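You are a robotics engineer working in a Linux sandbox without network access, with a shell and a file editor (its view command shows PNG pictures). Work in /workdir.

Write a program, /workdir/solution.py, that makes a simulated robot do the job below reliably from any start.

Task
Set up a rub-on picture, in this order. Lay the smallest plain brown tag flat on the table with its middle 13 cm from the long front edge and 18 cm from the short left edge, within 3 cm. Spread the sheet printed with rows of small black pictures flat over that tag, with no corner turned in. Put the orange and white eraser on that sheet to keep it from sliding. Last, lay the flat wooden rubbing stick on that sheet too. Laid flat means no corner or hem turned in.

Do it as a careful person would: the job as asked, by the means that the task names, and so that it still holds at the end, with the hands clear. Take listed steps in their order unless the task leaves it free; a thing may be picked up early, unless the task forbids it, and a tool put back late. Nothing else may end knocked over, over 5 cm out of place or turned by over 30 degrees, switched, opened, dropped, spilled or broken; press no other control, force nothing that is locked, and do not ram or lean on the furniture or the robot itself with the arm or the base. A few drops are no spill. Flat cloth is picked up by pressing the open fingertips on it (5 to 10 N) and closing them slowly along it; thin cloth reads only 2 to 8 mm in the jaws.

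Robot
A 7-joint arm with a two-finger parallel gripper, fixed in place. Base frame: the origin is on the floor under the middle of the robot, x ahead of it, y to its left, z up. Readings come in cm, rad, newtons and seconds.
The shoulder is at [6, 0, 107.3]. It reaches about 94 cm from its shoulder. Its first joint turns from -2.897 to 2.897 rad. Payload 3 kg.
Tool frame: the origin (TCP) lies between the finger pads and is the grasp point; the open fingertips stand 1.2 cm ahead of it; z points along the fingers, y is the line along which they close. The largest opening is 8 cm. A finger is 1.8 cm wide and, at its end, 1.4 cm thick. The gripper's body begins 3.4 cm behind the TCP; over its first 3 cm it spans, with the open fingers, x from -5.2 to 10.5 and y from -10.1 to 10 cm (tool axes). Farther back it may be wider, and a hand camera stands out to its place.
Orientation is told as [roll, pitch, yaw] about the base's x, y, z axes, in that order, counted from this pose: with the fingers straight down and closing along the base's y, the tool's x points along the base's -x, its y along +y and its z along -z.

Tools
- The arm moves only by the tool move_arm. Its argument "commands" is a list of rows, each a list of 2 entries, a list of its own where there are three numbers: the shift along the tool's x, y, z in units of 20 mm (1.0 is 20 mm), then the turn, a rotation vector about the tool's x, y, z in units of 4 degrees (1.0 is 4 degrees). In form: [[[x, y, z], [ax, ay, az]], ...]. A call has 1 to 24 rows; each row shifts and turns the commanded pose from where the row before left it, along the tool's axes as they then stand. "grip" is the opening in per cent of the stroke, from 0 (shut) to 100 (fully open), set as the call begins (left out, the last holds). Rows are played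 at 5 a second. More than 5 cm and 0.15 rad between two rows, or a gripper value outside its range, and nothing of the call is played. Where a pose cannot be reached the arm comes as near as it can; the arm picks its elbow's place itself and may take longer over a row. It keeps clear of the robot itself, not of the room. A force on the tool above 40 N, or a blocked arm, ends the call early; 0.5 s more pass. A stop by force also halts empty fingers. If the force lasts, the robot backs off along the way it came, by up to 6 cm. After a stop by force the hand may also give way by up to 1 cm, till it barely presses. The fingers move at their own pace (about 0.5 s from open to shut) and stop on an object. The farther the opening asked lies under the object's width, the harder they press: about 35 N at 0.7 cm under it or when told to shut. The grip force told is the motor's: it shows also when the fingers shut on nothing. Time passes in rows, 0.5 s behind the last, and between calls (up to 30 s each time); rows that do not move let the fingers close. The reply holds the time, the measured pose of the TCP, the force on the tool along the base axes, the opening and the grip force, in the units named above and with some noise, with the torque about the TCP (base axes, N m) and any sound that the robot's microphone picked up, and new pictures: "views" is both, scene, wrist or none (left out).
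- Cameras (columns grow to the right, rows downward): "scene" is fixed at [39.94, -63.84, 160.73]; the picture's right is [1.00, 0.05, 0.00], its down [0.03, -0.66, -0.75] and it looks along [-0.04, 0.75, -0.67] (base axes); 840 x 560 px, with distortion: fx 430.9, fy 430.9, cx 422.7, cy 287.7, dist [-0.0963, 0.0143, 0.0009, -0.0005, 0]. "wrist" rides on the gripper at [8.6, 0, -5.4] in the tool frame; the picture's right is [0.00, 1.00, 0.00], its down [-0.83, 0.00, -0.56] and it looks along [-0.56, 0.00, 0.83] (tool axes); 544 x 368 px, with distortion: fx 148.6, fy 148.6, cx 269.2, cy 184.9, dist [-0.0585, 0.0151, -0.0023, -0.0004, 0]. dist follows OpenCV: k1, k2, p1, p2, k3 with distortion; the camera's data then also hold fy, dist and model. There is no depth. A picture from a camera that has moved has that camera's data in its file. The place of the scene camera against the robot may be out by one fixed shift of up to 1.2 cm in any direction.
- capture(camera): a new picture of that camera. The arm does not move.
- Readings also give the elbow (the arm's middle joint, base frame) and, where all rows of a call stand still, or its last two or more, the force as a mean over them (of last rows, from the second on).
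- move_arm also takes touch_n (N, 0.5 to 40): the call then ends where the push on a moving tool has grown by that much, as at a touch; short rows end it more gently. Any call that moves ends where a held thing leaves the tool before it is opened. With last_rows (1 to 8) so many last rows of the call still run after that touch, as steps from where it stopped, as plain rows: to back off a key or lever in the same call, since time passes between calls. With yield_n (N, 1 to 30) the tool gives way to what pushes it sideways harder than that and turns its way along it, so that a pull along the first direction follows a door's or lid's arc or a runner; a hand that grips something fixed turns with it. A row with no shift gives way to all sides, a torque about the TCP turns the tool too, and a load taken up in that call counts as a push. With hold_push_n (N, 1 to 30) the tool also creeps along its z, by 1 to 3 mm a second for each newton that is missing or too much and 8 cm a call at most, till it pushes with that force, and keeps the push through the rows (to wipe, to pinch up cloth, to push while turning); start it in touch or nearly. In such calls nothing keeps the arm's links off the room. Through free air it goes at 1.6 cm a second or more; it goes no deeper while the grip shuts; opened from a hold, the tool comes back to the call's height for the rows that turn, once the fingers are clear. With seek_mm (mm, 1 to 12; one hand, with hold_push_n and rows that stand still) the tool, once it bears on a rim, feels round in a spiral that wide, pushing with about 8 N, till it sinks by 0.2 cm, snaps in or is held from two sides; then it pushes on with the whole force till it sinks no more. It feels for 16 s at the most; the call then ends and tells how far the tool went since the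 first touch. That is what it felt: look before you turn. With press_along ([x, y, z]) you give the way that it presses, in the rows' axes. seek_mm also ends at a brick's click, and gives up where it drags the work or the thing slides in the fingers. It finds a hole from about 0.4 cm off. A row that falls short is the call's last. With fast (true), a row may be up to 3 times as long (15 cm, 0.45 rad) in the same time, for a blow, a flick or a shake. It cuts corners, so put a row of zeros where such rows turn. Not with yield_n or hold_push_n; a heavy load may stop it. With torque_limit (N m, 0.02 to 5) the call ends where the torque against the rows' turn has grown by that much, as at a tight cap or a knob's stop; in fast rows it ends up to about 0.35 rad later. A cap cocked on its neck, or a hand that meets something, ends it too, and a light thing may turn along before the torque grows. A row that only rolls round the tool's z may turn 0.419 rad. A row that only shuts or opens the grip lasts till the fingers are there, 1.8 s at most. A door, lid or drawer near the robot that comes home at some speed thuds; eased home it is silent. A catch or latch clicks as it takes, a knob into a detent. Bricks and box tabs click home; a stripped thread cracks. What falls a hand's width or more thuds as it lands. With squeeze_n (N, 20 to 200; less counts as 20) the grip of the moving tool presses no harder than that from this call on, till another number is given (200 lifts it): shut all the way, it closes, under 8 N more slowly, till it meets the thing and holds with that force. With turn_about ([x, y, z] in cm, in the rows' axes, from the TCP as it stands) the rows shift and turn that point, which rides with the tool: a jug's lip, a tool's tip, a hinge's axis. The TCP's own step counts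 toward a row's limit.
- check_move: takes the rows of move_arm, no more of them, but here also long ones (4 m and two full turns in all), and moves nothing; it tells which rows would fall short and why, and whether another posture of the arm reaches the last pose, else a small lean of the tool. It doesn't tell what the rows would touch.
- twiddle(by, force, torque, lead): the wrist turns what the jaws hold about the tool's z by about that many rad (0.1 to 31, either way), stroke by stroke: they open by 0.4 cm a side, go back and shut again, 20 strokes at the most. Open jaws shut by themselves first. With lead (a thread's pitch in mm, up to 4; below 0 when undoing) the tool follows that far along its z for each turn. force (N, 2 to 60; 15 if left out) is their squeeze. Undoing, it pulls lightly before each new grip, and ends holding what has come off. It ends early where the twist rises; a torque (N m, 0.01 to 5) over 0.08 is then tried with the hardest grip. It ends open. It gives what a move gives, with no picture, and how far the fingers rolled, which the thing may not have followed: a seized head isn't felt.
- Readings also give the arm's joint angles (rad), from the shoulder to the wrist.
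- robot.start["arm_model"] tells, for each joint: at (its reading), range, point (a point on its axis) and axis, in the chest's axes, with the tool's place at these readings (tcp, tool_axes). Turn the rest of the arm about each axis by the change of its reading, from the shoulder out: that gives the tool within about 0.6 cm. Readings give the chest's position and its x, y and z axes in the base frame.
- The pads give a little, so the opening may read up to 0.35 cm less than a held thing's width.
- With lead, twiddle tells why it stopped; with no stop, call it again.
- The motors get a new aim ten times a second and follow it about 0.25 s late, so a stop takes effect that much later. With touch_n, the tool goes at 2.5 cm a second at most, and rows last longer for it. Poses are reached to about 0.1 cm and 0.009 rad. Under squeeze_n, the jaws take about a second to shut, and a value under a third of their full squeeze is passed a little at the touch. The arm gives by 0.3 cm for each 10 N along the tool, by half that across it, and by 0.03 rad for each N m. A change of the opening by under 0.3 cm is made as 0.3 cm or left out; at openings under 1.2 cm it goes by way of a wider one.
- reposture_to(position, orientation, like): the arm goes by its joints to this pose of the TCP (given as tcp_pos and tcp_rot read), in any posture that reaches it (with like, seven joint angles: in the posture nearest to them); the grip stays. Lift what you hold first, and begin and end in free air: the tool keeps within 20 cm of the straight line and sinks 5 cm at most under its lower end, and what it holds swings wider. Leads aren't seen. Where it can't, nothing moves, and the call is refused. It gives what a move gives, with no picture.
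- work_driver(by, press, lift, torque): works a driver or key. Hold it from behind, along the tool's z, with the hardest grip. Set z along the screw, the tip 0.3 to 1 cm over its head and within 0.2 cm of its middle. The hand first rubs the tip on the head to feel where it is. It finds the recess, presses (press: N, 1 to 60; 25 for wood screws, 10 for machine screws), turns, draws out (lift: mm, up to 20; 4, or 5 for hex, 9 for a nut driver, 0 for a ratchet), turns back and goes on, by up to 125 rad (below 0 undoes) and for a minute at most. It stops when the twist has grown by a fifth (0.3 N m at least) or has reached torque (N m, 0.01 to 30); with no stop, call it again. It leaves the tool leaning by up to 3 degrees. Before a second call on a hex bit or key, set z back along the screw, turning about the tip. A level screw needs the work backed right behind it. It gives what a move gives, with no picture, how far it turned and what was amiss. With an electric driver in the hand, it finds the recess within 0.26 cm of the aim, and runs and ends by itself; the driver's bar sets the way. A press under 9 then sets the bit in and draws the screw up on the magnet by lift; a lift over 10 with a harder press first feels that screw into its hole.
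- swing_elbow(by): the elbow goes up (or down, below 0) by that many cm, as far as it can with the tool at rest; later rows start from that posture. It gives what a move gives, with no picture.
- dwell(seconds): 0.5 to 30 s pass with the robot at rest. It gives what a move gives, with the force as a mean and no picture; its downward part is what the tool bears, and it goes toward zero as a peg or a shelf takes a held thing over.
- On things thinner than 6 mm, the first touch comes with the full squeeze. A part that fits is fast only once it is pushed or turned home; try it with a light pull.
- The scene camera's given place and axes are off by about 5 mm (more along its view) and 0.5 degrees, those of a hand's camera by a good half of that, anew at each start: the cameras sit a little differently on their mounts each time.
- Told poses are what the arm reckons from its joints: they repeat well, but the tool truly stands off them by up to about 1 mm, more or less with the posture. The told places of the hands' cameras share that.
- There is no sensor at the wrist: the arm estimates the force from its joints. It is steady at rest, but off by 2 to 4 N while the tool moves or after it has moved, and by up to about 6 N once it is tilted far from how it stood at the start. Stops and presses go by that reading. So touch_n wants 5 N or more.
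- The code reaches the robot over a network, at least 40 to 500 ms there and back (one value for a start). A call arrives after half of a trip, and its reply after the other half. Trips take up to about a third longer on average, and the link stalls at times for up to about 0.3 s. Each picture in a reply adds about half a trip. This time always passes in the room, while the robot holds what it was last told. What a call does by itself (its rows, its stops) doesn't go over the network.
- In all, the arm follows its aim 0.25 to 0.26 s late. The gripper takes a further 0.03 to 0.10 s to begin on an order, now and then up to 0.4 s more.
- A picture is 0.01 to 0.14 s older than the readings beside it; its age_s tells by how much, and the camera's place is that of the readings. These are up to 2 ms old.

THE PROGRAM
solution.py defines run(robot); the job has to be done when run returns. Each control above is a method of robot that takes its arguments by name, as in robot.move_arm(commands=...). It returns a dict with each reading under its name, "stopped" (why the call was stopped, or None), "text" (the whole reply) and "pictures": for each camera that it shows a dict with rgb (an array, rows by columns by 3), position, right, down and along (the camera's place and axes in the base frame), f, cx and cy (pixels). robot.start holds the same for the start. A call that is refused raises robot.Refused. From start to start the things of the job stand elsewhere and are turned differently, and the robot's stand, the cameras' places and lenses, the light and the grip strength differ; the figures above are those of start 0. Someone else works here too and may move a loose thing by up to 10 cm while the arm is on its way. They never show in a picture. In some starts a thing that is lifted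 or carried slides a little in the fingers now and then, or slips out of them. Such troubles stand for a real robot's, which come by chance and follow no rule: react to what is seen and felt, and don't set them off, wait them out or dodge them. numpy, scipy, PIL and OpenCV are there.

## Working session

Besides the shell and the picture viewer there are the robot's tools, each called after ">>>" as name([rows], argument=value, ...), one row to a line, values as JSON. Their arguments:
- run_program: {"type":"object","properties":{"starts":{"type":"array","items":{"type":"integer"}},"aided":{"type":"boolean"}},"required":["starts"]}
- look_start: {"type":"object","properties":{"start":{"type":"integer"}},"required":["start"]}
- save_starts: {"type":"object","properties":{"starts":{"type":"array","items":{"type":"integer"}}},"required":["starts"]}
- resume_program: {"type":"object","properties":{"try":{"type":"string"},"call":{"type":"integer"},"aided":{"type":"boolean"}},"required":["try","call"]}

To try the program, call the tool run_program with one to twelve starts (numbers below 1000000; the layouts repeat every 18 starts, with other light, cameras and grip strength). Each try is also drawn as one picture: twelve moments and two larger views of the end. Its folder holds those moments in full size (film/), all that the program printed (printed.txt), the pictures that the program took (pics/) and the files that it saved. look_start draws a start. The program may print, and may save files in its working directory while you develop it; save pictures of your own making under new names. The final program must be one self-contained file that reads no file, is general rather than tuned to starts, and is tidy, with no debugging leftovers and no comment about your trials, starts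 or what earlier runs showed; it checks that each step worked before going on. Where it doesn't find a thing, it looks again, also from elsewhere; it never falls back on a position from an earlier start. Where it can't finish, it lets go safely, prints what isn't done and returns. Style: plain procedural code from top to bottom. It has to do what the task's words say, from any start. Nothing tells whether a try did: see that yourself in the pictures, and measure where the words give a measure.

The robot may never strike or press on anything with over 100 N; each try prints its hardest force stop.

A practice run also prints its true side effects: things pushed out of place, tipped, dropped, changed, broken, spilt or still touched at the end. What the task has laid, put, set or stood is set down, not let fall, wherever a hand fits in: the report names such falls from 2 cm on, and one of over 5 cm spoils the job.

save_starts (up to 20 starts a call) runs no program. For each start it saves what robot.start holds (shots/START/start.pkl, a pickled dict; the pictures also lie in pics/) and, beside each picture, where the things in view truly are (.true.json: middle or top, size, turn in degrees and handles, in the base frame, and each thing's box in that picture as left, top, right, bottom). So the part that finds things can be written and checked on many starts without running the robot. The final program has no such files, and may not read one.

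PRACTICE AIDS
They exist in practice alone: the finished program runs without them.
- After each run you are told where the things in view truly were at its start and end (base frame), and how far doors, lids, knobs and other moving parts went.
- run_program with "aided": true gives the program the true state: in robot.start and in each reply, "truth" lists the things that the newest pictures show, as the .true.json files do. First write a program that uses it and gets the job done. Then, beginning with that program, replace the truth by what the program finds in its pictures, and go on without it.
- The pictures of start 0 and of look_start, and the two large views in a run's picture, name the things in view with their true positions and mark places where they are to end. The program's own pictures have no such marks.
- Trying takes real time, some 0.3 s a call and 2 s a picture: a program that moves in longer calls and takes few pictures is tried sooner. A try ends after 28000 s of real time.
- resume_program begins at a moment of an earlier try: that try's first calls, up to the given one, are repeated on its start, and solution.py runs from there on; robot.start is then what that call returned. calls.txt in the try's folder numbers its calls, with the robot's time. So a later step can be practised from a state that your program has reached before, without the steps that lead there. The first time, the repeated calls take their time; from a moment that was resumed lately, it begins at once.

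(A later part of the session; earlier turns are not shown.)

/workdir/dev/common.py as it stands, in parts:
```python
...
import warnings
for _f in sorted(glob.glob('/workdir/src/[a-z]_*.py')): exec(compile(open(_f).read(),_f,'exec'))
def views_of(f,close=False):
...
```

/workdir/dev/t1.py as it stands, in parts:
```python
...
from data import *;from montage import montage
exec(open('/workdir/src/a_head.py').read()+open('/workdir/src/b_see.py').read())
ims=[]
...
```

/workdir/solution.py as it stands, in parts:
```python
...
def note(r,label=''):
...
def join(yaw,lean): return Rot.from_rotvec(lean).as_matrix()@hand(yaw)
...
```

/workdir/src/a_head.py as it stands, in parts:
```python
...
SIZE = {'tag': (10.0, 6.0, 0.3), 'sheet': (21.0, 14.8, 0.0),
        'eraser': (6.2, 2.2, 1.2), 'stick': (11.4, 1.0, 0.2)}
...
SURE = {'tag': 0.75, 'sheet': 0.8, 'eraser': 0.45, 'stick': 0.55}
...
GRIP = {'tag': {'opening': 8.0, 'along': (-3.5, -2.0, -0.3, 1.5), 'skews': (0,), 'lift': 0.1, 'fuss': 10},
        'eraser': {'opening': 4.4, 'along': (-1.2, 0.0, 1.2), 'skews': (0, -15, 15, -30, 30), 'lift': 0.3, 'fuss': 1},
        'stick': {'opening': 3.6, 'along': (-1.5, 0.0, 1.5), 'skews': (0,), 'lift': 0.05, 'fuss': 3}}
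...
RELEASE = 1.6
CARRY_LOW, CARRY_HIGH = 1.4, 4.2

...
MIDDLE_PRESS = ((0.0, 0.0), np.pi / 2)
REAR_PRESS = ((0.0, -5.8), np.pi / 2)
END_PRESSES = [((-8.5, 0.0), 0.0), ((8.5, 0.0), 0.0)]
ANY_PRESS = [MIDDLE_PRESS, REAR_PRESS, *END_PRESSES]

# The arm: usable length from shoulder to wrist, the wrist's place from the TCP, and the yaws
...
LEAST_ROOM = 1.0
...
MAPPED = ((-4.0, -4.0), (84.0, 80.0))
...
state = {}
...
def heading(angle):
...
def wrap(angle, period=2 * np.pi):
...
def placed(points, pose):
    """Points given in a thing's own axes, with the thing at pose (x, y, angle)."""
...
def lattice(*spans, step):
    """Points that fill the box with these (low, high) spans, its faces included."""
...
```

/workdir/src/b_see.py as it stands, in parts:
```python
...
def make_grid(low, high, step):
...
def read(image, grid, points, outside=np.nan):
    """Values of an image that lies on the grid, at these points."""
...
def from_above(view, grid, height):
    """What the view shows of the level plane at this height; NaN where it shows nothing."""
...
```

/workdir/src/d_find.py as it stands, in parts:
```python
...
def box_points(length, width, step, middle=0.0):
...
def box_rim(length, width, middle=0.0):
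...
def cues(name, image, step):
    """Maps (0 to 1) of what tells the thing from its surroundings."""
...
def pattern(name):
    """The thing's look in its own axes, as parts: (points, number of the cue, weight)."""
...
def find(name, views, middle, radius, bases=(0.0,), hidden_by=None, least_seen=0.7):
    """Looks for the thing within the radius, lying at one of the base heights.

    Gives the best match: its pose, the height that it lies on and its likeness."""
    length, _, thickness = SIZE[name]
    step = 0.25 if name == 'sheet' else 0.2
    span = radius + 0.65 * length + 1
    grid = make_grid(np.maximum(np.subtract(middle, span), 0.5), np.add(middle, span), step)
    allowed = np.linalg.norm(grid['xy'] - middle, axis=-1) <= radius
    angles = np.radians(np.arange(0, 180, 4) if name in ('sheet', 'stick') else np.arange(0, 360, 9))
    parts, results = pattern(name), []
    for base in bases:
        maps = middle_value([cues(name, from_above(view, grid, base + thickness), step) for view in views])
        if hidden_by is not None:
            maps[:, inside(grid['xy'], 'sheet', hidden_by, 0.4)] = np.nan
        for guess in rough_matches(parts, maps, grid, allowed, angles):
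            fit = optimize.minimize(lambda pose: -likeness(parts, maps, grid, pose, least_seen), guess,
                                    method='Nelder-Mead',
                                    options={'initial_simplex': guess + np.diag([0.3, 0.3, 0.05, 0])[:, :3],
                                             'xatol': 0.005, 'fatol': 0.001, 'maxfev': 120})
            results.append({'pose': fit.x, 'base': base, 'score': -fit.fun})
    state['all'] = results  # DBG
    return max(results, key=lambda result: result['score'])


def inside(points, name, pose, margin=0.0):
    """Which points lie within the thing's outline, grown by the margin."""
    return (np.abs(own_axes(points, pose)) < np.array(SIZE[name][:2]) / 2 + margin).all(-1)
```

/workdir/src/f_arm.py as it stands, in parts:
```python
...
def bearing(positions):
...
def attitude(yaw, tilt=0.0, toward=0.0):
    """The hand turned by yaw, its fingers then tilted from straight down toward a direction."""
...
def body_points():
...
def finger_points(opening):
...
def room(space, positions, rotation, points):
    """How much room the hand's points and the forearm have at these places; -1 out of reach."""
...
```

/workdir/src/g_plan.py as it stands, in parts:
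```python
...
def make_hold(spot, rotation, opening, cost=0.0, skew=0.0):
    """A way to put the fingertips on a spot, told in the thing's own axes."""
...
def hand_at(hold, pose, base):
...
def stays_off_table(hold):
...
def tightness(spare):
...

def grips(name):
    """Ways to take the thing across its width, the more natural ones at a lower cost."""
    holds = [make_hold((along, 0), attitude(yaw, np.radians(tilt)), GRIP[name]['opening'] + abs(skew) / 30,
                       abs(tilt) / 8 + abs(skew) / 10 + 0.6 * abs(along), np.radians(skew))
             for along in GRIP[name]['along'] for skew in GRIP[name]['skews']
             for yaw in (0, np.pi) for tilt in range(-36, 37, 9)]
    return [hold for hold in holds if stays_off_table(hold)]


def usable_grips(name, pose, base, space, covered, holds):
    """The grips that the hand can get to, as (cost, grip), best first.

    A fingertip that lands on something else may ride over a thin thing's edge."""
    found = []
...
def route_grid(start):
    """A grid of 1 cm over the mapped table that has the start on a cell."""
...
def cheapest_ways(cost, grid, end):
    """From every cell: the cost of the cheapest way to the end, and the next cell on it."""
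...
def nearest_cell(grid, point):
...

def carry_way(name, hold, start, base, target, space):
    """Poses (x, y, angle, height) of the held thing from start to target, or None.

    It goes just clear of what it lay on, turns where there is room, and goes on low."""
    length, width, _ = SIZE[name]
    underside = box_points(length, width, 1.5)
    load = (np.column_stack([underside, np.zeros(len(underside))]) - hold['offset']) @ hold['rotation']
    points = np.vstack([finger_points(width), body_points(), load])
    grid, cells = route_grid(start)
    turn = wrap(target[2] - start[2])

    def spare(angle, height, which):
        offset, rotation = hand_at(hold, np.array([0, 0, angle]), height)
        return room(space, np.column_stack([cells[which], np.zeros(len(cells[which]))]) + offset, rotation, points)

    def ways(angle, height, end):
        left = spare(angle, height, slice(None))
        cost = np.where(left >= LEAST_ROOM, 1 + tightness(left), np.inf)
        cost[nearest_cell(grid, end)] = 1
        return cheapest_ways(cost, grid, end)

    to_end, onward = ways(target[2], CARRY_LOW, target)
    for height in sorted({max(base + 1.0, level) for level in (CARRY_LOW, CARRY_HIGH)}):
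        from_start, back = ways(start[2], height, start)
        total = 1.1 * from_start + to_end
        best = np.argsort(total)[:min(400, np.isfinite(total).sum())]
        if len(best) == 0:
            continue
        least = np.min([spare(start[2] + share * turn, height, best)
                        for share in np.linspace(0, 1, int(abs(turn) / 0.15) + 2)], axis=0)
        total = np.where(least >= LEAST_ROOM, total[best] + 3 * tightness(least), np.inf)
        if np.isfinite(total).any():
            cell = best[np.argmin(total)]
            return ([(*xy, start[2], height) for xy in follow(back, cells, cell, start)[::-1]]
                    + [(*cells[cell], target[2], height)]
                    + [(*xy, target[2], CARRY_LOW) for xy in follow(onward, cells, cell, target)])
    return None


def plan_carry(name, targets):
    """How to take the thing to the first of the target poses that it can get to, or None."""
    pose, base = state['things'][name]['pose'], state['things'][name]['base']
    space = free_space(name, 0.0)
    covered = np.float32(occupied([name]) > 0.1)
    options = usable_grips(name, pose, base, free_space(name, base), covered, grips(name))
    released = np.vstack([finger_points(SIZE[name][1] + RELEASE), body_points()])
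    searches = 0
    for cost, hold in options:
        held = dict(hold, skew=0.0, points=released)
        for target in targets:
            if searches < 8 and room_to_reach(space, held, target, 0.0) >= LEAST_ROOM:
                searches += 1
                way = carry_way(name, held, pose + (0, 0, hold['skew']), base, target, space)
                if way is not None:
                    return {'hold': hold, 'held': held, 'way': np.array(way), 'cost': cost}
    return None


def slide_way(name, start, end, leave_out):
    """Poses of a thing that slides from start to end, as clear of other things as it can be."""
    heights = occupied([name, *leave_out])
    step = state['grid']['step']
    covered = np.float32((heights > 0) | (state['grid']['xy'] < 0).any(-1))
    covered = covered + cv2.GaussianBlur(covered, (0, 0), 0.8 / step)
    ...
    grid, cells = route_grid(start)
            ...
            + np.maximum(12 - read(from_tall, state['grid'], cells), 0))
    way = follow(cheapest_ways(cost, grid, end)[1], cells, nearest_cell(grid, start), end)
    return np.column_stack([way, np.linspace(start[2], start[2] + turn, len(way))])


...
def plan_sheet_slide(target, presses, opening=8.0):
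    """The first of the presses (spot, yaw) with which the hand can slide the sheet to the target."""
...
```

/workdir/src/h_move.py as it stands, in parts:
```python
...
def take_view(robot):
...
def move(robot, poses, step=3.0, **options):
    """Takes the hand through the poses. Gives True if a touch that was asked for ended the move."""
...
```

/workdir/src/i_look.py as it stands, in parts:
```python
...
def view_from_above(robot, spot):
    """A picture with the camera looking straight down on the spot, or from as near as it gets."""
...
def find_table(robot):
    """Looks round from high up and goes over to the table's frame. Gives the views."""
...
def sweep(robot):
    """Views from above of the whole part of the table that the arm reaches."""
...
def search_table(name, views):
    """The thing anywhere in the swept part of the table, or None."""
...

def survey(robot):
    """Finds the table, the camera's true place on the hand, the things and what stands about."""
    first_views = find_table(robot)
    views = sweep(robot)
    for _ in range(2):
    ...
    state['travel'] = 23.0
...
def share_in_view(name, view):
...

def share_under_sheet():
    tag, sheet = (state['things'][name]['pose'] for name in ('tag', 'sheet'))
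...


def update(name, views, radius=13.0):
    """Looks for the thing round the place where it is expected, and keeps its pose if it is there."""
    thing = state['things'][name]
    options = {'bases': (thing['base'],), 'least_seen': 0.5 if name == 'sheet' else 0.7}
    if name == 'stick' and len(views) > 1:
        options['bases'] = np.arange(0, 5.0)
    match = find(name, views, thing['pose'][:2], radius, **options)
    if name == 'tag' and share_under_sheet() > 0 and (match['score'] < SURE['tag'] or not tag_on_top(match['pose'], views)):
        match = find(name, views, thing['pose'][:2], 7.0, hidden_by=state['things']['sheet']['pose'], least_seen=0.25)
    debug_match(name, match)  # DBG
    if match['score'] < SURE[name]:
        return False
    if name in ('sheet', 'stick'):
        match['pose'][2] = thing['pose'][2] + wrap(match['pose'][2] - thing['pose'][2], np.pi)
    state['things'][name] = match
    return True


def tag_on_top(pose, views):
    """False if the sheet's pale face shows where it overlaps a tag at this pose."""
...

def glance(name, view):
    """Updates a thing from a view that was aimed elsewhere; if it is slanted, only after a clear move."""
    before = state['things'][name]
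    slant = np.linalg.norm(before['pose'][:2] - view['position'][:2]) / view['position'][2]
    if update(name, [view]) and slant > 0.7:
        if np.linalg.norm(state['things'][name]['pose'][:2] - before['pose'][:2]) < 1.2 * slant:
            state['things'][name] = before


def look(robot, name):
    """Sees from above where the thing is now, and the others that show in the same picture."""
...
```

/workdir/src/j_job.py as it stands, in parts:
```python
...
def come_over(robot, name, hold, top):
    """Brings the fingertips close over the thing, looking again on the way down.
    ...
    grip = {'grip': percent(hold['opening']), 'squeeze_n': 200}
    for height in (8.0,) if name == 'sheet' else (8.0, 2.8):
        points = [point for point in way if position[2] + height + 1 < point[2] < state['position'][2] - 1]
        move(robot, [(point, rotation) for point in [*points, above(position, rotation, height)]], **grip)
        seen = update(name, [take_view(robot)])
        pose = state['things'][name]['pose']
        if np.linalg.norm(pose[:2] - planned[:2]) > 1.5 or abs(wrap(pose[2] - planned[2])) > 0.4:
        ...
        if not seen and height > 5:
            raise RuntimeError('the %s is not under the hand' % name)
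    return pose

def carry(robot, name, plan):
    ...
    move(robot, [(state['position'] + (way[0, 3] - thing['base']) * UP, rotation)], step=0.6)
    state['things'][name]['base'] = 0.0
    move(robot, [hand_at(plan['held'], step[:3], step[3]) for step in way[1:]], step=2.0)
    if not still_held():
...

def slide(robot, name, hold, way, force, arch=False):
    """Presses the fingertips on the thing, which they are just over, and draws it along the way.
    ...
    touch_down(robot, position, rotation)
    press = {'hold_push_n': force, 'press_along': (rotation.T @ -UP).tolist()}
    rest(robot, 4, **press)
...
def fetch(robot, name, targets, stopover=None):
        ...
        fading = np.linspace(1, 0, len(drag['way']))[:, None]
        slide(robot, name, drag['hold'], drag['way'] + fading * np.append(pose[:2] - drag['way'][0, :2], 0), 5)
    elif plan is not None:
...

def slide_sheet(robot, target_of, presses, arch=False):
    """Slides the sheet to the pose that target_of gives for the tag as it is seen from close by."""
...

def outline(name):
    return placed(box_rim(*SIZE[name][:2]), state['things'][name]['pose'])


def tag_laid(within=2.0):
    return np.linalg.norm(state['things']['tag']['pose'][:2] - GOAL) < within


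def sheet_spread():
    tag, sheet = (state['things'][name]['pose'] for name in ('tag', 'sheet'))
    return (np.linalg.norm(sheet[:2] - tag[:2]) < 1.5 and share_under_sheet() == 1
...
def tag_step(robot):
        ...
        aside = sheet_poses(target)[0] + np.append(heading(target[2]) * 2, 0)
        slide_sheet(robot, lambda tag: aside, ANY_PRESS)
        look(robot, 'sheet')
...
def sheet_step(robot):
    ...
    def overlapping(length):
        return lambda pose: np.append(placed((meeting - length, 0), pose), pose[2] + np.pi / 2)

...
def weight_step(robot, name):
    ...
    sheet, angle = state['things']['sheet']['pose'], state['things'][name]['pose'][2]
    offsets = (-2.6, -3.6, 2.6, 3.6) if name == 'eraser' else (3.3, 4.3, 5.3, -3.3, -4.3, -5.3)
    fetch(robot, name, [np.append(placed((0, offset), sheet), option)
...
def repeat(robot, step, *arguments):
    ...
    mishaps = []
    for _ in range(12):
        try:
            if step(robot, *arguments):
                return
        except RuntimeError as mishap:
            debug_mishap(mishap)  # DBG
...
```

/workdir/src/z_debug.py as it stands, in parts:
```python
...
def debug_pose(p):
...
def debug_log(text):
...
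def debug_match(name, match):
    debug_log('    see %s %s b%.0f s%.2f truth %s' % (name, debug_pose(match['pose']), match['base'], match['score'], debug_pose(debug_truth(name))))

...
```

```bash
cd /workdir; cat > dev/sub.py <<'E'
def sub(f,a,b,n=1):
    f='/workdir/src/'+f;s=open(f).read(); assert s.count(a)>=1,(f,a); open(f,'w').write(s.replace(a,b) if n==0 else s.replace(a,b,n))
def func(f,name,new):
    import re
    f='/workdir/src/'+f;s=open(f).read()
    m=re.search(r'^def %s\(.*?(?=^\S|\Z)'%name,s.replace('def %s('%name,'def %s('%name),re.S|re.M)
    i=s.index('def %s('%name) if not s.startswith('def %s('%name) else 0
    i=re.search(r'^def %s\('%name,s,re.M).start()
    m=re.search(r'\n\n+(?=\S)',s[i:]);j=i+m.start() if m else len(s.rstrip())
    if new: s=s[:i]+new.strip('\n')+s[j:]
    else: s=s[:i]+s[j:].lstrip('\n')
    open(f,'w').write(s)
E
python - <<'E'
import sys;sys.path.insert(0,'dev')
from sub import *
func('g_plan.py','follow','''
def follow(next_cell, cell):
    """The cells on the cheapest way from this one to the end."""
    way = [cell]
    for _ in range(len(next_cell)):
        if next_cell[way[-1]] < 0:
            break
        way.append(next_cell[way[-1]])
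    return np.array(way + [way[-1]] * (len(way) == 1))


def smoothed(points, end):
    middle = ndimage.gaussian_filter1d(points, 1.2, axis=0, mode='nearest')[1:-1]
    return np.vstack([points[0], middle, end[:2]])
''')
func('g_plan.py','carry_way','''
def carry_way(name, hold, start, base, target, space):
    """Poses (x, y, angle, height) of the held thing from start to target, or None.

    It goes close over the table wherever it can, and turns where there is room."""
    length, width, _ = SIZE[name]
    underside = box_points(length, width, 1.5)
    load = (np.column_stack([underside, np.zeros(len(underside))]) - hold['offset']) @ hold['rotation']
    points = np.vstack([finger_points(width), body_points(), load])
    grid, cells = route_grid(start)
    places = np.column_stack([cells, np.zeros(len(cells))])
    heights = np.array([CARRY_LOW, max(CARRY_HIGH, base + 1.0)])

    def cost_and_height(angles, which):
        hands = [[hand_at(hold, np.array([0, 0, angle]), height) for angle in angles] for height in heights]
        spare = np.min([[room(space, places[which] + offset, rotation, points) for offset, rotation in row]
                        for row in hands], axis=1)
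        cost = np.where(spare >= LEAST_ROOM, tightness(spare) + [[1], [HIGH_COST]], np.inf)
        return cost.min(0), heights[cost.argmin(0)]

    legs = []
    for end in (start, target):
        cost, height = cost_and_height([end[2]], slice(None))
        cost[nearest_cell(grid, end)] = 1
        legs.append((end, height, *cheapest_ways(cost, grid, end)))
    total = 1.1 * legs[0][2] + legs[1][2]
    best = np.argsort(total)[:min(400, np.isfinite(total).sum())]
    if len(best) == 0:
        return None
    turn = wrap(target[2] - start[2])
    cost, turning_height = cost_and_height(start[2] + np.linspace(0, turn, int(abs(turn) / 0.15) + 2), best)
    if not np.isfinite(cost).any():
        return None
    choice = np.argmin(total[best] + 3 * cost)
    halves = []
    for end, height, _, next_cell in legs:
        route = follow(next_cell, best[choice])
        levels = np.append(turning_height[choice], height[route[1:]])
        halves.append(np.column_stack([smoothed(cells[route], end), np.full(len(route), end[2]), levels]))
    way = np.vstack([halves[0][::-1], halves[1]])
    way[0, 3] = max(way[0, 3], base + 1.0)
    stretch = np.maximum(way[:-1, 3], way[1:, 3])
    return np.array([[*pose[:3], height] for k, height in enumerate(stretch) for pose in way[k:k + 2]])
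''')
sub('g_plan.py',"way = follow(cheapest_ways(cost, grid, end)[1], cells, nearest_cell(grid, start), end)","way = smoothed(cells[follow(cheapest_ways(cost, grid, end)[1], nearest_cell(grid, start))], end)")
sub('g_plan.py',"'way': np.array(way),","'way': way,")
sub('a_head.py',"CARRY_LOW, CARRY_HIGH = 1.4, 4.2","CARRY_LOW, CARRY_HIGH, HIGH_COST = 1.4, 4.2, 10")
sub('a_head.py',"ANY_PRESS = [MIDDLE_PRESS, REAR_PRESS, *END_PRESSES]","ANY_PRESS = [MIDDLE_PRESS, REAR_PRESS, *END_PRESSES]\nSLIDE_FORCE, ARCH_FORCE = 6, 14")
func('g_plan.py','grips','''
def grips(name):
    """Ways to take the thing across its width, the more natural ones at a lower cost.

    A thing that leans on something is taken near its low end."""
    slope = state['things'][name]['slope']
    places = -np.sign(slope) * np.array([3.0, 4.0]) if slope else GRIP[name]['along']
    holds = [make_hold((along, 0), attitude(yaw, np.radians(tilt)), GRIP[name]['opening'] + abs(skew) / 30,
                       abs(tilt) / 8 + abs(skew) / 10 + 0.6 * abs(along), np.radians(skew))
             for along in places for skew in GRIP[name]['skews']
             for yaw in (0, np.pi) for tilt in range(-36, 37, 9)]
    return [hold for hold in holds if stays_off_table(hold)]
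''')
sub('d_find.py',"{'pose': fit.x, 'base': base, 'score': -fit.fun}","{'pose': fit.x, 'base': base, 'slope': 0.0, 'score': -fit.fun}")
sub('d_find.py',"    state['all'] = results  # DBG\n","")
sub('d_find.py','''def inside(points''','''def stick_in_space(pose, views):
    """The stick as views from several sides show it: it may lie on something or lean on it."""
    grid = make_grid(pose[:2] - 14, pose[:2] + 14, 0.2)
    maps = [cues('stick', from_above(view, grid, 0.0), 0.2)[0] for view in views]
    parts = pattern('stick')

    def unlikeness(guess):
        score = 0.0
        for image, camera in zip(maps, (view['position'] for view in views)):
            for points, _, weight in parts:
                spread = camera[2] / (camera[2] - guess[3] - guess[4] * points[:, :1])
                seen_at = camera[:2] + (placed(points, guess[:3]) - camera[:2]) * spread
                score += weight * np.nan_to_num(read(image, grid, seen_at)).mean()
        return -score / len(views)

    guesses = [np.append(pose, rest) for rest in lattice((0.2, 4.2), (-0.5, 0.5), step=0.1)]
    guess = min(guesses, key=unlikeness)
    fit = optimize.minimize(unlikeness, guess, method='Nelder-Mead',
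                            options={'initial_simplex': guess + np.diag([0.3, 0.3, 0.03, 0.3, 0.05, 0])[:, :5],
                                     'maxfev': 300})
    height, slope = fit.x[3:]
    leans = abs(slope) > 0.1
    return {'pose': fit.x[:3], 'base': 0.0 if leans or height < 1 else height - SIZE['stick'][2],
            'slope': slope * leans, 'score': -fit.fun}


def inside(points''')
func('i_look.py','update','''
def update(name, views, radius=13.0):
    """Looks for the thing round the place where it is expected, and keeps its pose if it is there."""
    thing = state['things'][name]
    match = find(name, views, thing['pose'][:2], radius, (thing['base'],), least_seen=0.5 if name == 'sheet' else 0.7)
    if name == 'tag' and share_under_sheet() > 0:
        if match['score'] < SURE['tag'] or not tag_on_top(match['pose'], views):
            match = find(name, views, thing['pose'][:2], 7.0,
                         hidden_by=state['things']['sheet']['pose'], least_seen=0.25)
    debug_match(name, match)  # DBG
    if match['score'] < SURE[name]:
        return False
    if name in ('sheet', 'stick'):
        match['pose'][2] = thing['pose'][2] + wrap(match['pose'][2] - thing['pose'][2], np.pi)
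    state['things'][name] = match
    return True
''')
func('i_look.py','glance','''
def glance(name, view):
    """Looks for a thing in a view that was aimed elsewhere. A slanted view only tells a clear move."""
    before = state['things'][name]
    slant = np.linalg.norm(before['pose'][:2] - view['position'][:2]) / view['position'][2]
    found = update(name, [view])
    if slant > 0.7 and np.linalg.norm(state['things'][name]['pose'][:2] - before['pose'][:2]) < 1.2 * slant:
        state['things'][name] = before
    return found
''')
func('i_look.py','look','''
def search(robot, name, views):
    """Looks for a thing that the view from above didn't show: from the sides, then all over."""
    spot = state['things'][name]['pose'][:2]
    outward, sideways = (heading(bearing(spot) + angle) for angle in (0, np.pi / 2))
    for side in (-1, 1):
        views = views + [view_from_above(robot, spot - 8 * outward + side * 12 * sideways)]
        if update(name, views, 18.0) or update(name, views[-1:], 18.0):
            return
    match = search_table(name, sweep(robot))
    if match is None:
        raise RuntimeError('the %s is not to be seen' % name)
    state['things'][name] = match


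def measure_stick(robot):
    """Tells how the stick lies from straight above and from both its sides."""
    pose = state['things']['stick']['pose']
    views = [view_from_above(robot, placed((0, side), pose)) for side in (12, -12, 0)]
    update('stick', views[-1:], 6.0)
    match = stick_in_space(state['things']['stick']['pose'], views)
    debug_match('stick', match)  # DBG
    if match['score'] < SURE['stick']:
        raise RuntimeError('it is not clear how the stick lies')
    state['things']['stick'] = match


def look(robot, name):
    """Sees from above where the thing is now, and the others that show in the same picture."""
    things = state['things']
    before = things[name]
    view = view_from_above(robot, before['pose'][:2] - 4 * heading(bearing(before['pose'])))
    for other in ('sheet', 'tag', 'eraser', 'stick'):
        if other != name and not raised(other) and share_in_view(other, view) > 0.9:
            glance(other, view)
    if not update(name, [view]) and not (name == 'tag' and share_under_sheet() > 0.7):
        search(robot, name, [view])
    if name == 'sheet' and not glance('tag', view) and share_under_sheet() < 0.5:
        search(robot, 'tag', [view])
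    unmoved = np.linalg.norm(things[name]['pose'][:2] - before['pose'][:2]) < 1
    if name == 'stick' and not (before['base'] and unmoved) and raised(name):
        measure_stick(robot)
''')
sub('i_look.py','''def share_under_sheet():''','''def outline(name):
    return placed(box_rim(*SIZE[name][:2]), state['things'][name]['pose'])


def raised(name):
    """True if the thing may lie on something or lean on it."""
    return state['things'][name]['base'] > 0 or read(state['heights'], state['grid'], outline(name), 0.0).max() > 1


def share_under_sheet():''')
func('j_job.py','outline','')
sub('j_job.py',"""    for height in (8.0,) if name == 'sheet' else (8.0, 2.8):
""","""    for height in (8.0,) if name == 'sheet' else (8.0, 2.8):
""")
sub('j_job.py',"""        seen = update(name, [take_view(robot)])
""","""        if state['things'][name]['slope']:
            continue
        seen = update(name, [take_view(robot)])
""")
sub('j_job.py',"""            raise RuntimeError('the %s is not under the hand' % name)
    return pose""","""            raise RuntimeError('the %s is not under the hand' % name)
    return state['things'][name]['pose']""")
sub('j_job.py',"    state['things'][name]['base'] = 0.0\n","    state['things'][name].update(base=0.0, slope=0.0)\n")
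sub('j_job.py',"def slide(robot, name, hold, way, force, arch=False):","def slide(robot, name, hold, way, arch=False):")
sub('j_job.py',"{'hold_push_n': force,","{'hold_push_n': ARCH_FORCE if arch else SLIDE_FORCE,")
sub('j_job.py',"drag['way'][0, :2], 0), 5)","drag['way'][0, :2], 0))")
func('j_job.py','slide_sheet','''
def slide_sheet(robot, target, presses, arch=False):
    """Slides the sheet to the target pose, by the first of the presses that the hand can make."""
    things = state['things']
    things['sheet']['pose'][2] = target[2] + wrap(things['sheet']['pose'][2] - target[2], np.pi)
    plan = plan_sheet_slide(target, presses)
    if plan is None:
        raise RuntimeError('there is no safe way to slide the sheet')
    correction = come_over(robot, 'sheet', plan['hold'], 0.0) - plan['way'][0]
    tag = things['tag']
    if arch and not (glance('tag', state['view']) and things['tag'] is tag):
        raise RuntimeError('the tag is not before the sheet any more')
    slide(robot, 'sheet', plan['hold'], plan['way'] + np.linspace(correction, 0, len(plan['way'])), arch)
''')
sub('j_job.py',"slide_sheet(robot, lambda tag: aside, ANY_PRESS)","slide_sheet(robot, aside, ANY_PRESS)")
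sub('j_job.py',"return lambda pose: np.append(placed((meeting - length, 0), pose), pose[2] + np.pi / 2)","return np.append(placed((meeting - length, 0), tag), tag[2] + np.pi / 2)")
sub('j_job.py',"        except RuntimeError as mishap:","        except (RuntimeError, robot.Refused) as mishap:")
sub('j_job.py',"""    for _ in range(12):
        try:
""","""    for _ in range(12):
        debug_state()  # DBG
        try:
""")
sub('j_job.py',"""        survey(robot)
""","""        if not debug_resume(robot):  # DBG
         \\
        survey(robot)
""".replace("""        if not debug_resume(robot):  # DBG
         \\
""","""        debug_resume(robot) or \\
""")) if 0 else None
sub('i_look.py','''    first_views = find_table(robot)
''','''    if debug_resume(robot): return  # DBG
    first_views = find_table(robot)
''')
open('src/z_debug.py','a').write('''

RESUME = None


def debug_state():
    import pickle
    keep = {k: v for k, v in state.items() if k not in ('view', 'grid')}
    pickle.dump(keep, open('state%03d.pkl' % (state['calls'] - 1), 'wb'))
    debug_log('STATE %d' % (state['calls'] - 1))


def debug_resume(robot):
    import pickle
    if RESUME is None:
        return False
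    state.update(pickle.load(open(RESUME, 'rb')), grid=make_grid(*MAPPED, 0.4))
    note(robot.start)
    return True
''')
sub('z_debug.py',"b%.0f s%.2f truth %s' % (name, debug_pose(match['pose']), match['base'], match['score'],","b%.1f%s s%.2f truth %s' % (name, debug_pose(match['pose']), match['base'], ' slope%.2f' % match['slope'] if match['slope'] else '', match['score'],")
E
cat > dev/build.py <<'E'
import glob,sys
final=len(sys.argv)>1 and sys.argv[1]=='final'
s=''.join(open(f).read() for f in sorted(glob.glob('/workdir/src/[a-z]_*.py')) if not(final and 'z_debug' in f))
if final: s=''.join(l for l in s.splitlines(True) if '# DBG' not in l)
elif len(sys.argv)>1: s=s.replace('RESUME = None','RESUME = %r'%sys.argv[1])
open('/workdir/solution.py','w').write(s.rstrip()+'\n');compile(s,'s','exec');print(len(s.splitlines()),'lines')
E
python dev/build.py; cat dev/t11.py; python -m pyflakes solution.py
```

```text
1488 lines
exec(open('/workdir/dev/common.py').read())
import layouts
np.set_printoptions(precision=1,suppress=True,linewidth=220)
def setup_map(f):
    V,W,P=calibrated(f);g=make_grid(*MAPPED,.4);H=map_table(V,g)
    for k in P: H[inside(g['xy'],k,P[k],1.0)]=0
    m=np.linalg.norm(g['xy']-P['stick'][:2],axis=-1)<6;H[m]=3
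    state.update(grid=g,heights=H,travel=23)
def setup(i):
    d=layouts.truth(i);C,u,v=layouts.frame(d);a=angle_of(u);P=poses(d,np.append(C,90),a)
    state['shoulder']=turned(-a)@(np.array([6,0,107.3])-np.append(C,90))
    state['things']={k:{'pose':P[k],'base':3. if k=='stick' else 0.} for k in P}
def hs(h,pose):
    p,R=hand_at(h,pose,0);y,l=yaw_and_lean(p,R);return 'off %s yaw %.0f tilt %.0f'%(h['offset'][:2],np.degrees(y),np.degrees(np.linalg.norm(l)))
def tag_sim():
    s=''
    for k in range(4):
        t=time.time();pose=state['things']['tag']['pose'];T=np.array([18,13,0.])
        pl=plan_carry('tag',[T])
        if pl is None or pl['cost']>EASY_GRIP:
            dr=plan_drag("tag")
            if dr is not None:
                s+=' | drag(%s) %s -> %s %.1fs'%(pl and round(pl['cost'],1),hs(dr['hold'],pose),dr['way'][-1][:2],time.time()-t);state['things']['tag']['pose']=dr['way'][-1];continue
        if pl is None: return s+' FAIL'
        w=pl['way'];k=np.argmax(w[:,2]==w[-1,2])
        return s+' | grip c%.1f %s h%.1f turn at %s n%d %.1fs'%(pl['cost'],hs(pl['hold'],pose),w[0,3],w[k,:2],len(w),time.time()-t)
    return s+' FAIL'
if __name__=='__main__':
  setup_map(FILES[5])
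  for i in range(18):
    setup(i);print(i,state['things']['tag']['pose'][:2],tag_sim(),flush=True)
    for n,x in(('eraser',20.6),('stick',14.7)):
        pose=state['things'][n]['pose'];pl=plan_carry(n,[np.array([x,13,a]) for a in sorted((np.pi/2,-np.pi/2),key=lambda a:abs(wrap(a-pose[2])))])
        if pl is None: print('     ',n,'FAIL')
        elif n=='eraser' or i<2: w=pl['way'];print('     ',n,'c%.1f'%pl['cost'],hs(pl['hold'],pose),w[0,3],w[np.argmax(w[:,2]==w[-1,2]),:2],len(w))
        state['things'][n]['pose']=np.array([x,13,np.pi/2])
python3.13: No module named pyflakes
```

```bash
cd /workdir; sed -i "s/'base':3. if k=='stick' else 0.}/'base':3. if k=='stick' else 0.,'slope':0.}/" dev/t11.py; cat >> dev/t11.py <<'E'

        if n=='stick' and i==0: print(w[::2])
E
time python dev/t11.py 2>&1 | cut -c1-230 | head -120
```

```text
0 [10.2 26.6]  | grip c5.2 off [-3.5  0. ] yaw 270 tilt 0 h1.4 turn at [11.2 20.6] n30 1.6s
      eraser c1.9 off [1.2 0. ] yaw 62 tilt 0 1.4 [56.3 30.8] 78
      stick c0.0 off [0. 0.] yaw 0 tilt 0 4.2 [54. 29.] 120
[[63.  20.   0.   4.2]
 [62.4 21.1  0.   4.2]
 [62.  22.   0.   4.2]
 [61.6 23.   0.   4.2]
 [60.9 24.   0.   4.2]
 [60.  25.   0.   4.2]
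 [59.  26.   0.   4.2]
 [58.  27.   0.   4.2]
 [57.  27.9  0.   1.4]
 [56.1 28.6  0.   1.4]
 [55.2 28.9  0.   1.4]
 [54.  29.   0.   1.4]
 [54.  29.   1.6  1.4]
 [52.9 27.9  1.6  1.4]
 [52.  27.   1.6  1.4]
 [51.  26.1  1.6  1.4]
 [50.  25.5  1.6  1.4]
 [49.  25.1  1.6  1.4]
 [48.  25.   1.6  1.4]
 [47.  25.   1.6  1.4]
 [46.  25.   1.6  1.4]
 [45.  25.   1.6  1.4]
 [44.  25.   1.6  1.4]
 [43.  25.   1.6  1.4]
 [42.  25.   1.6  1.4]
 [41.  25.   1.6  1.4]
 [40.  25.   1.6  1.4]
 [39.  25.   1.6  1.4]
 [38.  25.   1.6  1.4]
 [37.  25.   1.6  1.4]
 [36.  25.   1.6  1.4]
 [35.  25.   1.6  1.4]
 [34.  25.   1.6  1.4]
 [33.  25.   1.6  1.4]
 [32.  25.   1.6  1.4]
 [31.  25.   1.6  1.4]
 [30.  25.   1.6  1.4]
 [29.  25.   1.6  1.4]
 [28.  25.   1.6  1.4]
 [27.  25.   1.6  1.4]
 [26.  25.   1.6  1.4]
 [25.  25.   1.6  1.4]
 [24.  25.   1.6  1.4]
 [23.  25.   1.6  1.4]
 [22.  25.   1.6  1.4]
 [21.  25.   1.6  1.4]
 [20.  25.   1.6  1.4]
 [19.  24.9  1.6  1.4]
 [18.  24.6  1.6  1.4]
 [17.1 23.9  1.6  1.4]
 [16.1 23.   1.6  1.4]
 [15.4 22.   1.6  1.4]
 [14.8 21.   1.6  1.4]
 [14.4 20.   1.6  1.4]
 [14.1 19.   1.6  1.4]
 [14.1 18.   1.6  1.4]
 [14.  17.   1.6  1.4]
 [14.1 16.   1.6  1.4]
 [14.1 15.   1.6  1.4]
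 [14.4 14.1  1.6  1.4]]
1 [15.6 45.4]  | grip c0.2 off [-0.3  0. ] yaw 270 tilt 0 h1.4 turn at [15.6 45.4] n68 1.4s
      eraser c1.0 off [ 0. -0.] yaw 153 tilt 0 1.4 [45.3 39.2] 56
      stick c0.0 off [0. 0.] yaw 0 tilt 0 4.2 [54. 29.] 120
2 [ 9.7 26.2]  | grip c4.6 off [-3.  0.] yaw 270 tilt 18 h1.4 turn at [ 9.7 21.2] n28 1.5s
      eraser c0.0 off [0. 0.] yaw 50 tilt 0 1.4 [45.6 35.1] 54
3 [16.8 52.5]  | grip c4.6 off [-1.7  0. ] yaw 270 tilt 27 h1.4 turn at [21.8 24.5] n82 1.4s
      eraser c1.0 off [0. 0.] yaw 229 tilt 0 1.4 [43.8 42.1] 62
4 [15.2 43.8]  | drag(None) off [-2.1 -1.5] yaw 180 tilt 7 -> [14.2 30.8] 1.4s | grip c1.6 off [-2.  0.] yaw 270 tilt 0 h1.4 turn at [18.2 24.8] n38 1.4s
      eraser c1.0 off [ 0. -0.] yaw 176 tilt 0 1.4 [31.1 28.5] 34
5 [15.6 49.3]  | grip c5.6 off [-0.  0.] yaw 270 tilt 27 h1.4 turn at [21.6 26.3] n80 1.3s
      eraser c0.7 off [-1.2  0. ] yaw 82 tilt 0 1.4 [45.2 36.4] 54
6 [13.9 33.6]  | drag(15.2) off [-1.6 -1.4] yaw 120 tilt 0 -> [13.9 28.6] 2.0s | grip c0.2 off [-0.3  0. ] yaw 270 tilt 0 h1.4 turn at [17.9 24.6] n34 1.4s
      eraser c1.0 off [0. 0.] yaw 241 tilt 0 1.4 [56.5 36.4] 76
7 [16.1 50. ]  | grip c4.0 off [-0.  0.] yaw 270 tilt 27 h1.4 turn at [22.1 28. ] n78 1.4s
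      eraser c0.0 off [0. 0.] yaw 109 tilt 0 1.4 [31.9 20.8] 26
8 [14.6 29.7]  | grip c1.2 off [-2.  0.] yaw 270 tilt 0 h1.4 turn at [17.6 23.7] n36 1.2s
      eraser c6.7 off [-0.5  0. ] yaw 238 tilt 18 1.4 [45.2 52.7] 84
9 [14.  48.5]  | grip c0.2 off [-0.3  0. ] yaw 270 tilt 0 h1.4 turn at [15.  47.5] n72 1.3s
      eraser c1.0 off [0. 0.] yaw 278 tilt 0 1.4 [44.8 43.5] 64
10 [16.3 24.9]  | grip c0.2 off [-0.3  0. ] yaw 270 tilt 0 h1.4 turn at [16.3 22.9] n26 1.4s
      eraser c0.0 off [0. 0.] yaw 116 tilt 0 1.4 [26.6 24.9] 28
11 [14.5 46.5]  | drag(None) off [-2.2 -1.5] yaw 150 tilt 21 -> [13.5 31.5] 1.9s | grip c2.1 off [-3.5  0. ] yaw 270 tilt 0 h1.4 turn at [18.5 23.5] n40 1.5s
      eraser c0.7 off [-1.2  0. ] yaw 166 tilt 0 1.4 [61.6 39.6] 86
12 [14.9 39. ]  | drag(None) off [-2.1 -1.9] yaw 135 tilt 14 -> [13.9 30. ] 1.0s | grip c1.2 off [-2.  0.] yaw 270 tilt 0 h1.4 turn at [17.9 24. ] n36 1.3s
      eraser c0.0 off [ 0. -0.] yaw 115 tilt 0 1.4 [57.6 31.3] 82
13 [ 9.8 27. ]  | grip c5.5 off [-3.2  0. ] yaw 270 tilt 27 h1.4 turn at [ 9.8 21. ] n30 1.2s
      eraser c1.4 off [0. 0.] yaw 174 tilt 0 1.4 [62.1 42.3] 86
14 [13.1 42.5]  | drag(None) off [-2.2 -1.6] yaw 150 tilt 21 -> [14.1 31.5] 1.8s | grip c2.1 off [-3.5  0. ] yaw 270 tilt 0 h1.4 turn at [18.1 23.5] n38 1.7s
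      eraser c1.8 off [-1.2  0. ] yaw 243 tilt 0 1.4 [57.9 31.3] 82
15 [16.1 48.4]  | grip c1.3 off [0.4 0. ] yaw 270 tilt 9 h1.4 turn at [19.1 45.4] n72 1.2s
      eraser c0.0 off [ 0. -0.] yaw 121 tilt 0 1.4 [57.5 32.8] 78
16 [14.6 56. ]  | drag(None) off [-2.7 -2.5] yaw 300 tilt 35 -> [14.6 51. ] 1.2s | grip c6.6 off [-1.7  0. ] yaw 270 tilt 27 h1.4 turn at [17.6 21. ] n86 1.6s
      eraser c0.0 off [0. 0.] yaw 120 tilt 0 1.4 [28.2 23.3] 24
17 [13.5 42.6]  | drag(None) off [-2.2 -1.6] yaw 150 tilt 21 -> [13.5 31.6] 1.5s | grip c2.1 off [-3.5  0. ] yaw 270 tilt 0 h1.4 turn at [18.5 23.6] n40 1.4s
      eraser c0.7 off [-1.2  0. ] yaw 146 tilt 0 1.4 [55.  32.9] 72
real	1m28.858s
user	1m16.582s
sys	0m12.270s
```

```bash
cd /workdir; python - <<'E'
import sys;sys.path.insert(0,'dev')
from sub import *
sub('j_job.py',"offsets = (-2.6, -3.6, 2.6, 3.6) if name == 'eraser' else (3.3, 4.3, 5.3, -3.3, -4.3, -5.3)","offsets = (2.6, 3.6, -2.6, -3.6) if name == 'eraser' else (-3.3, -4.3, -5.3, 3.3, 4.3, 5.3)")
E
python dev/build.py
```

```text
1488 lines
```

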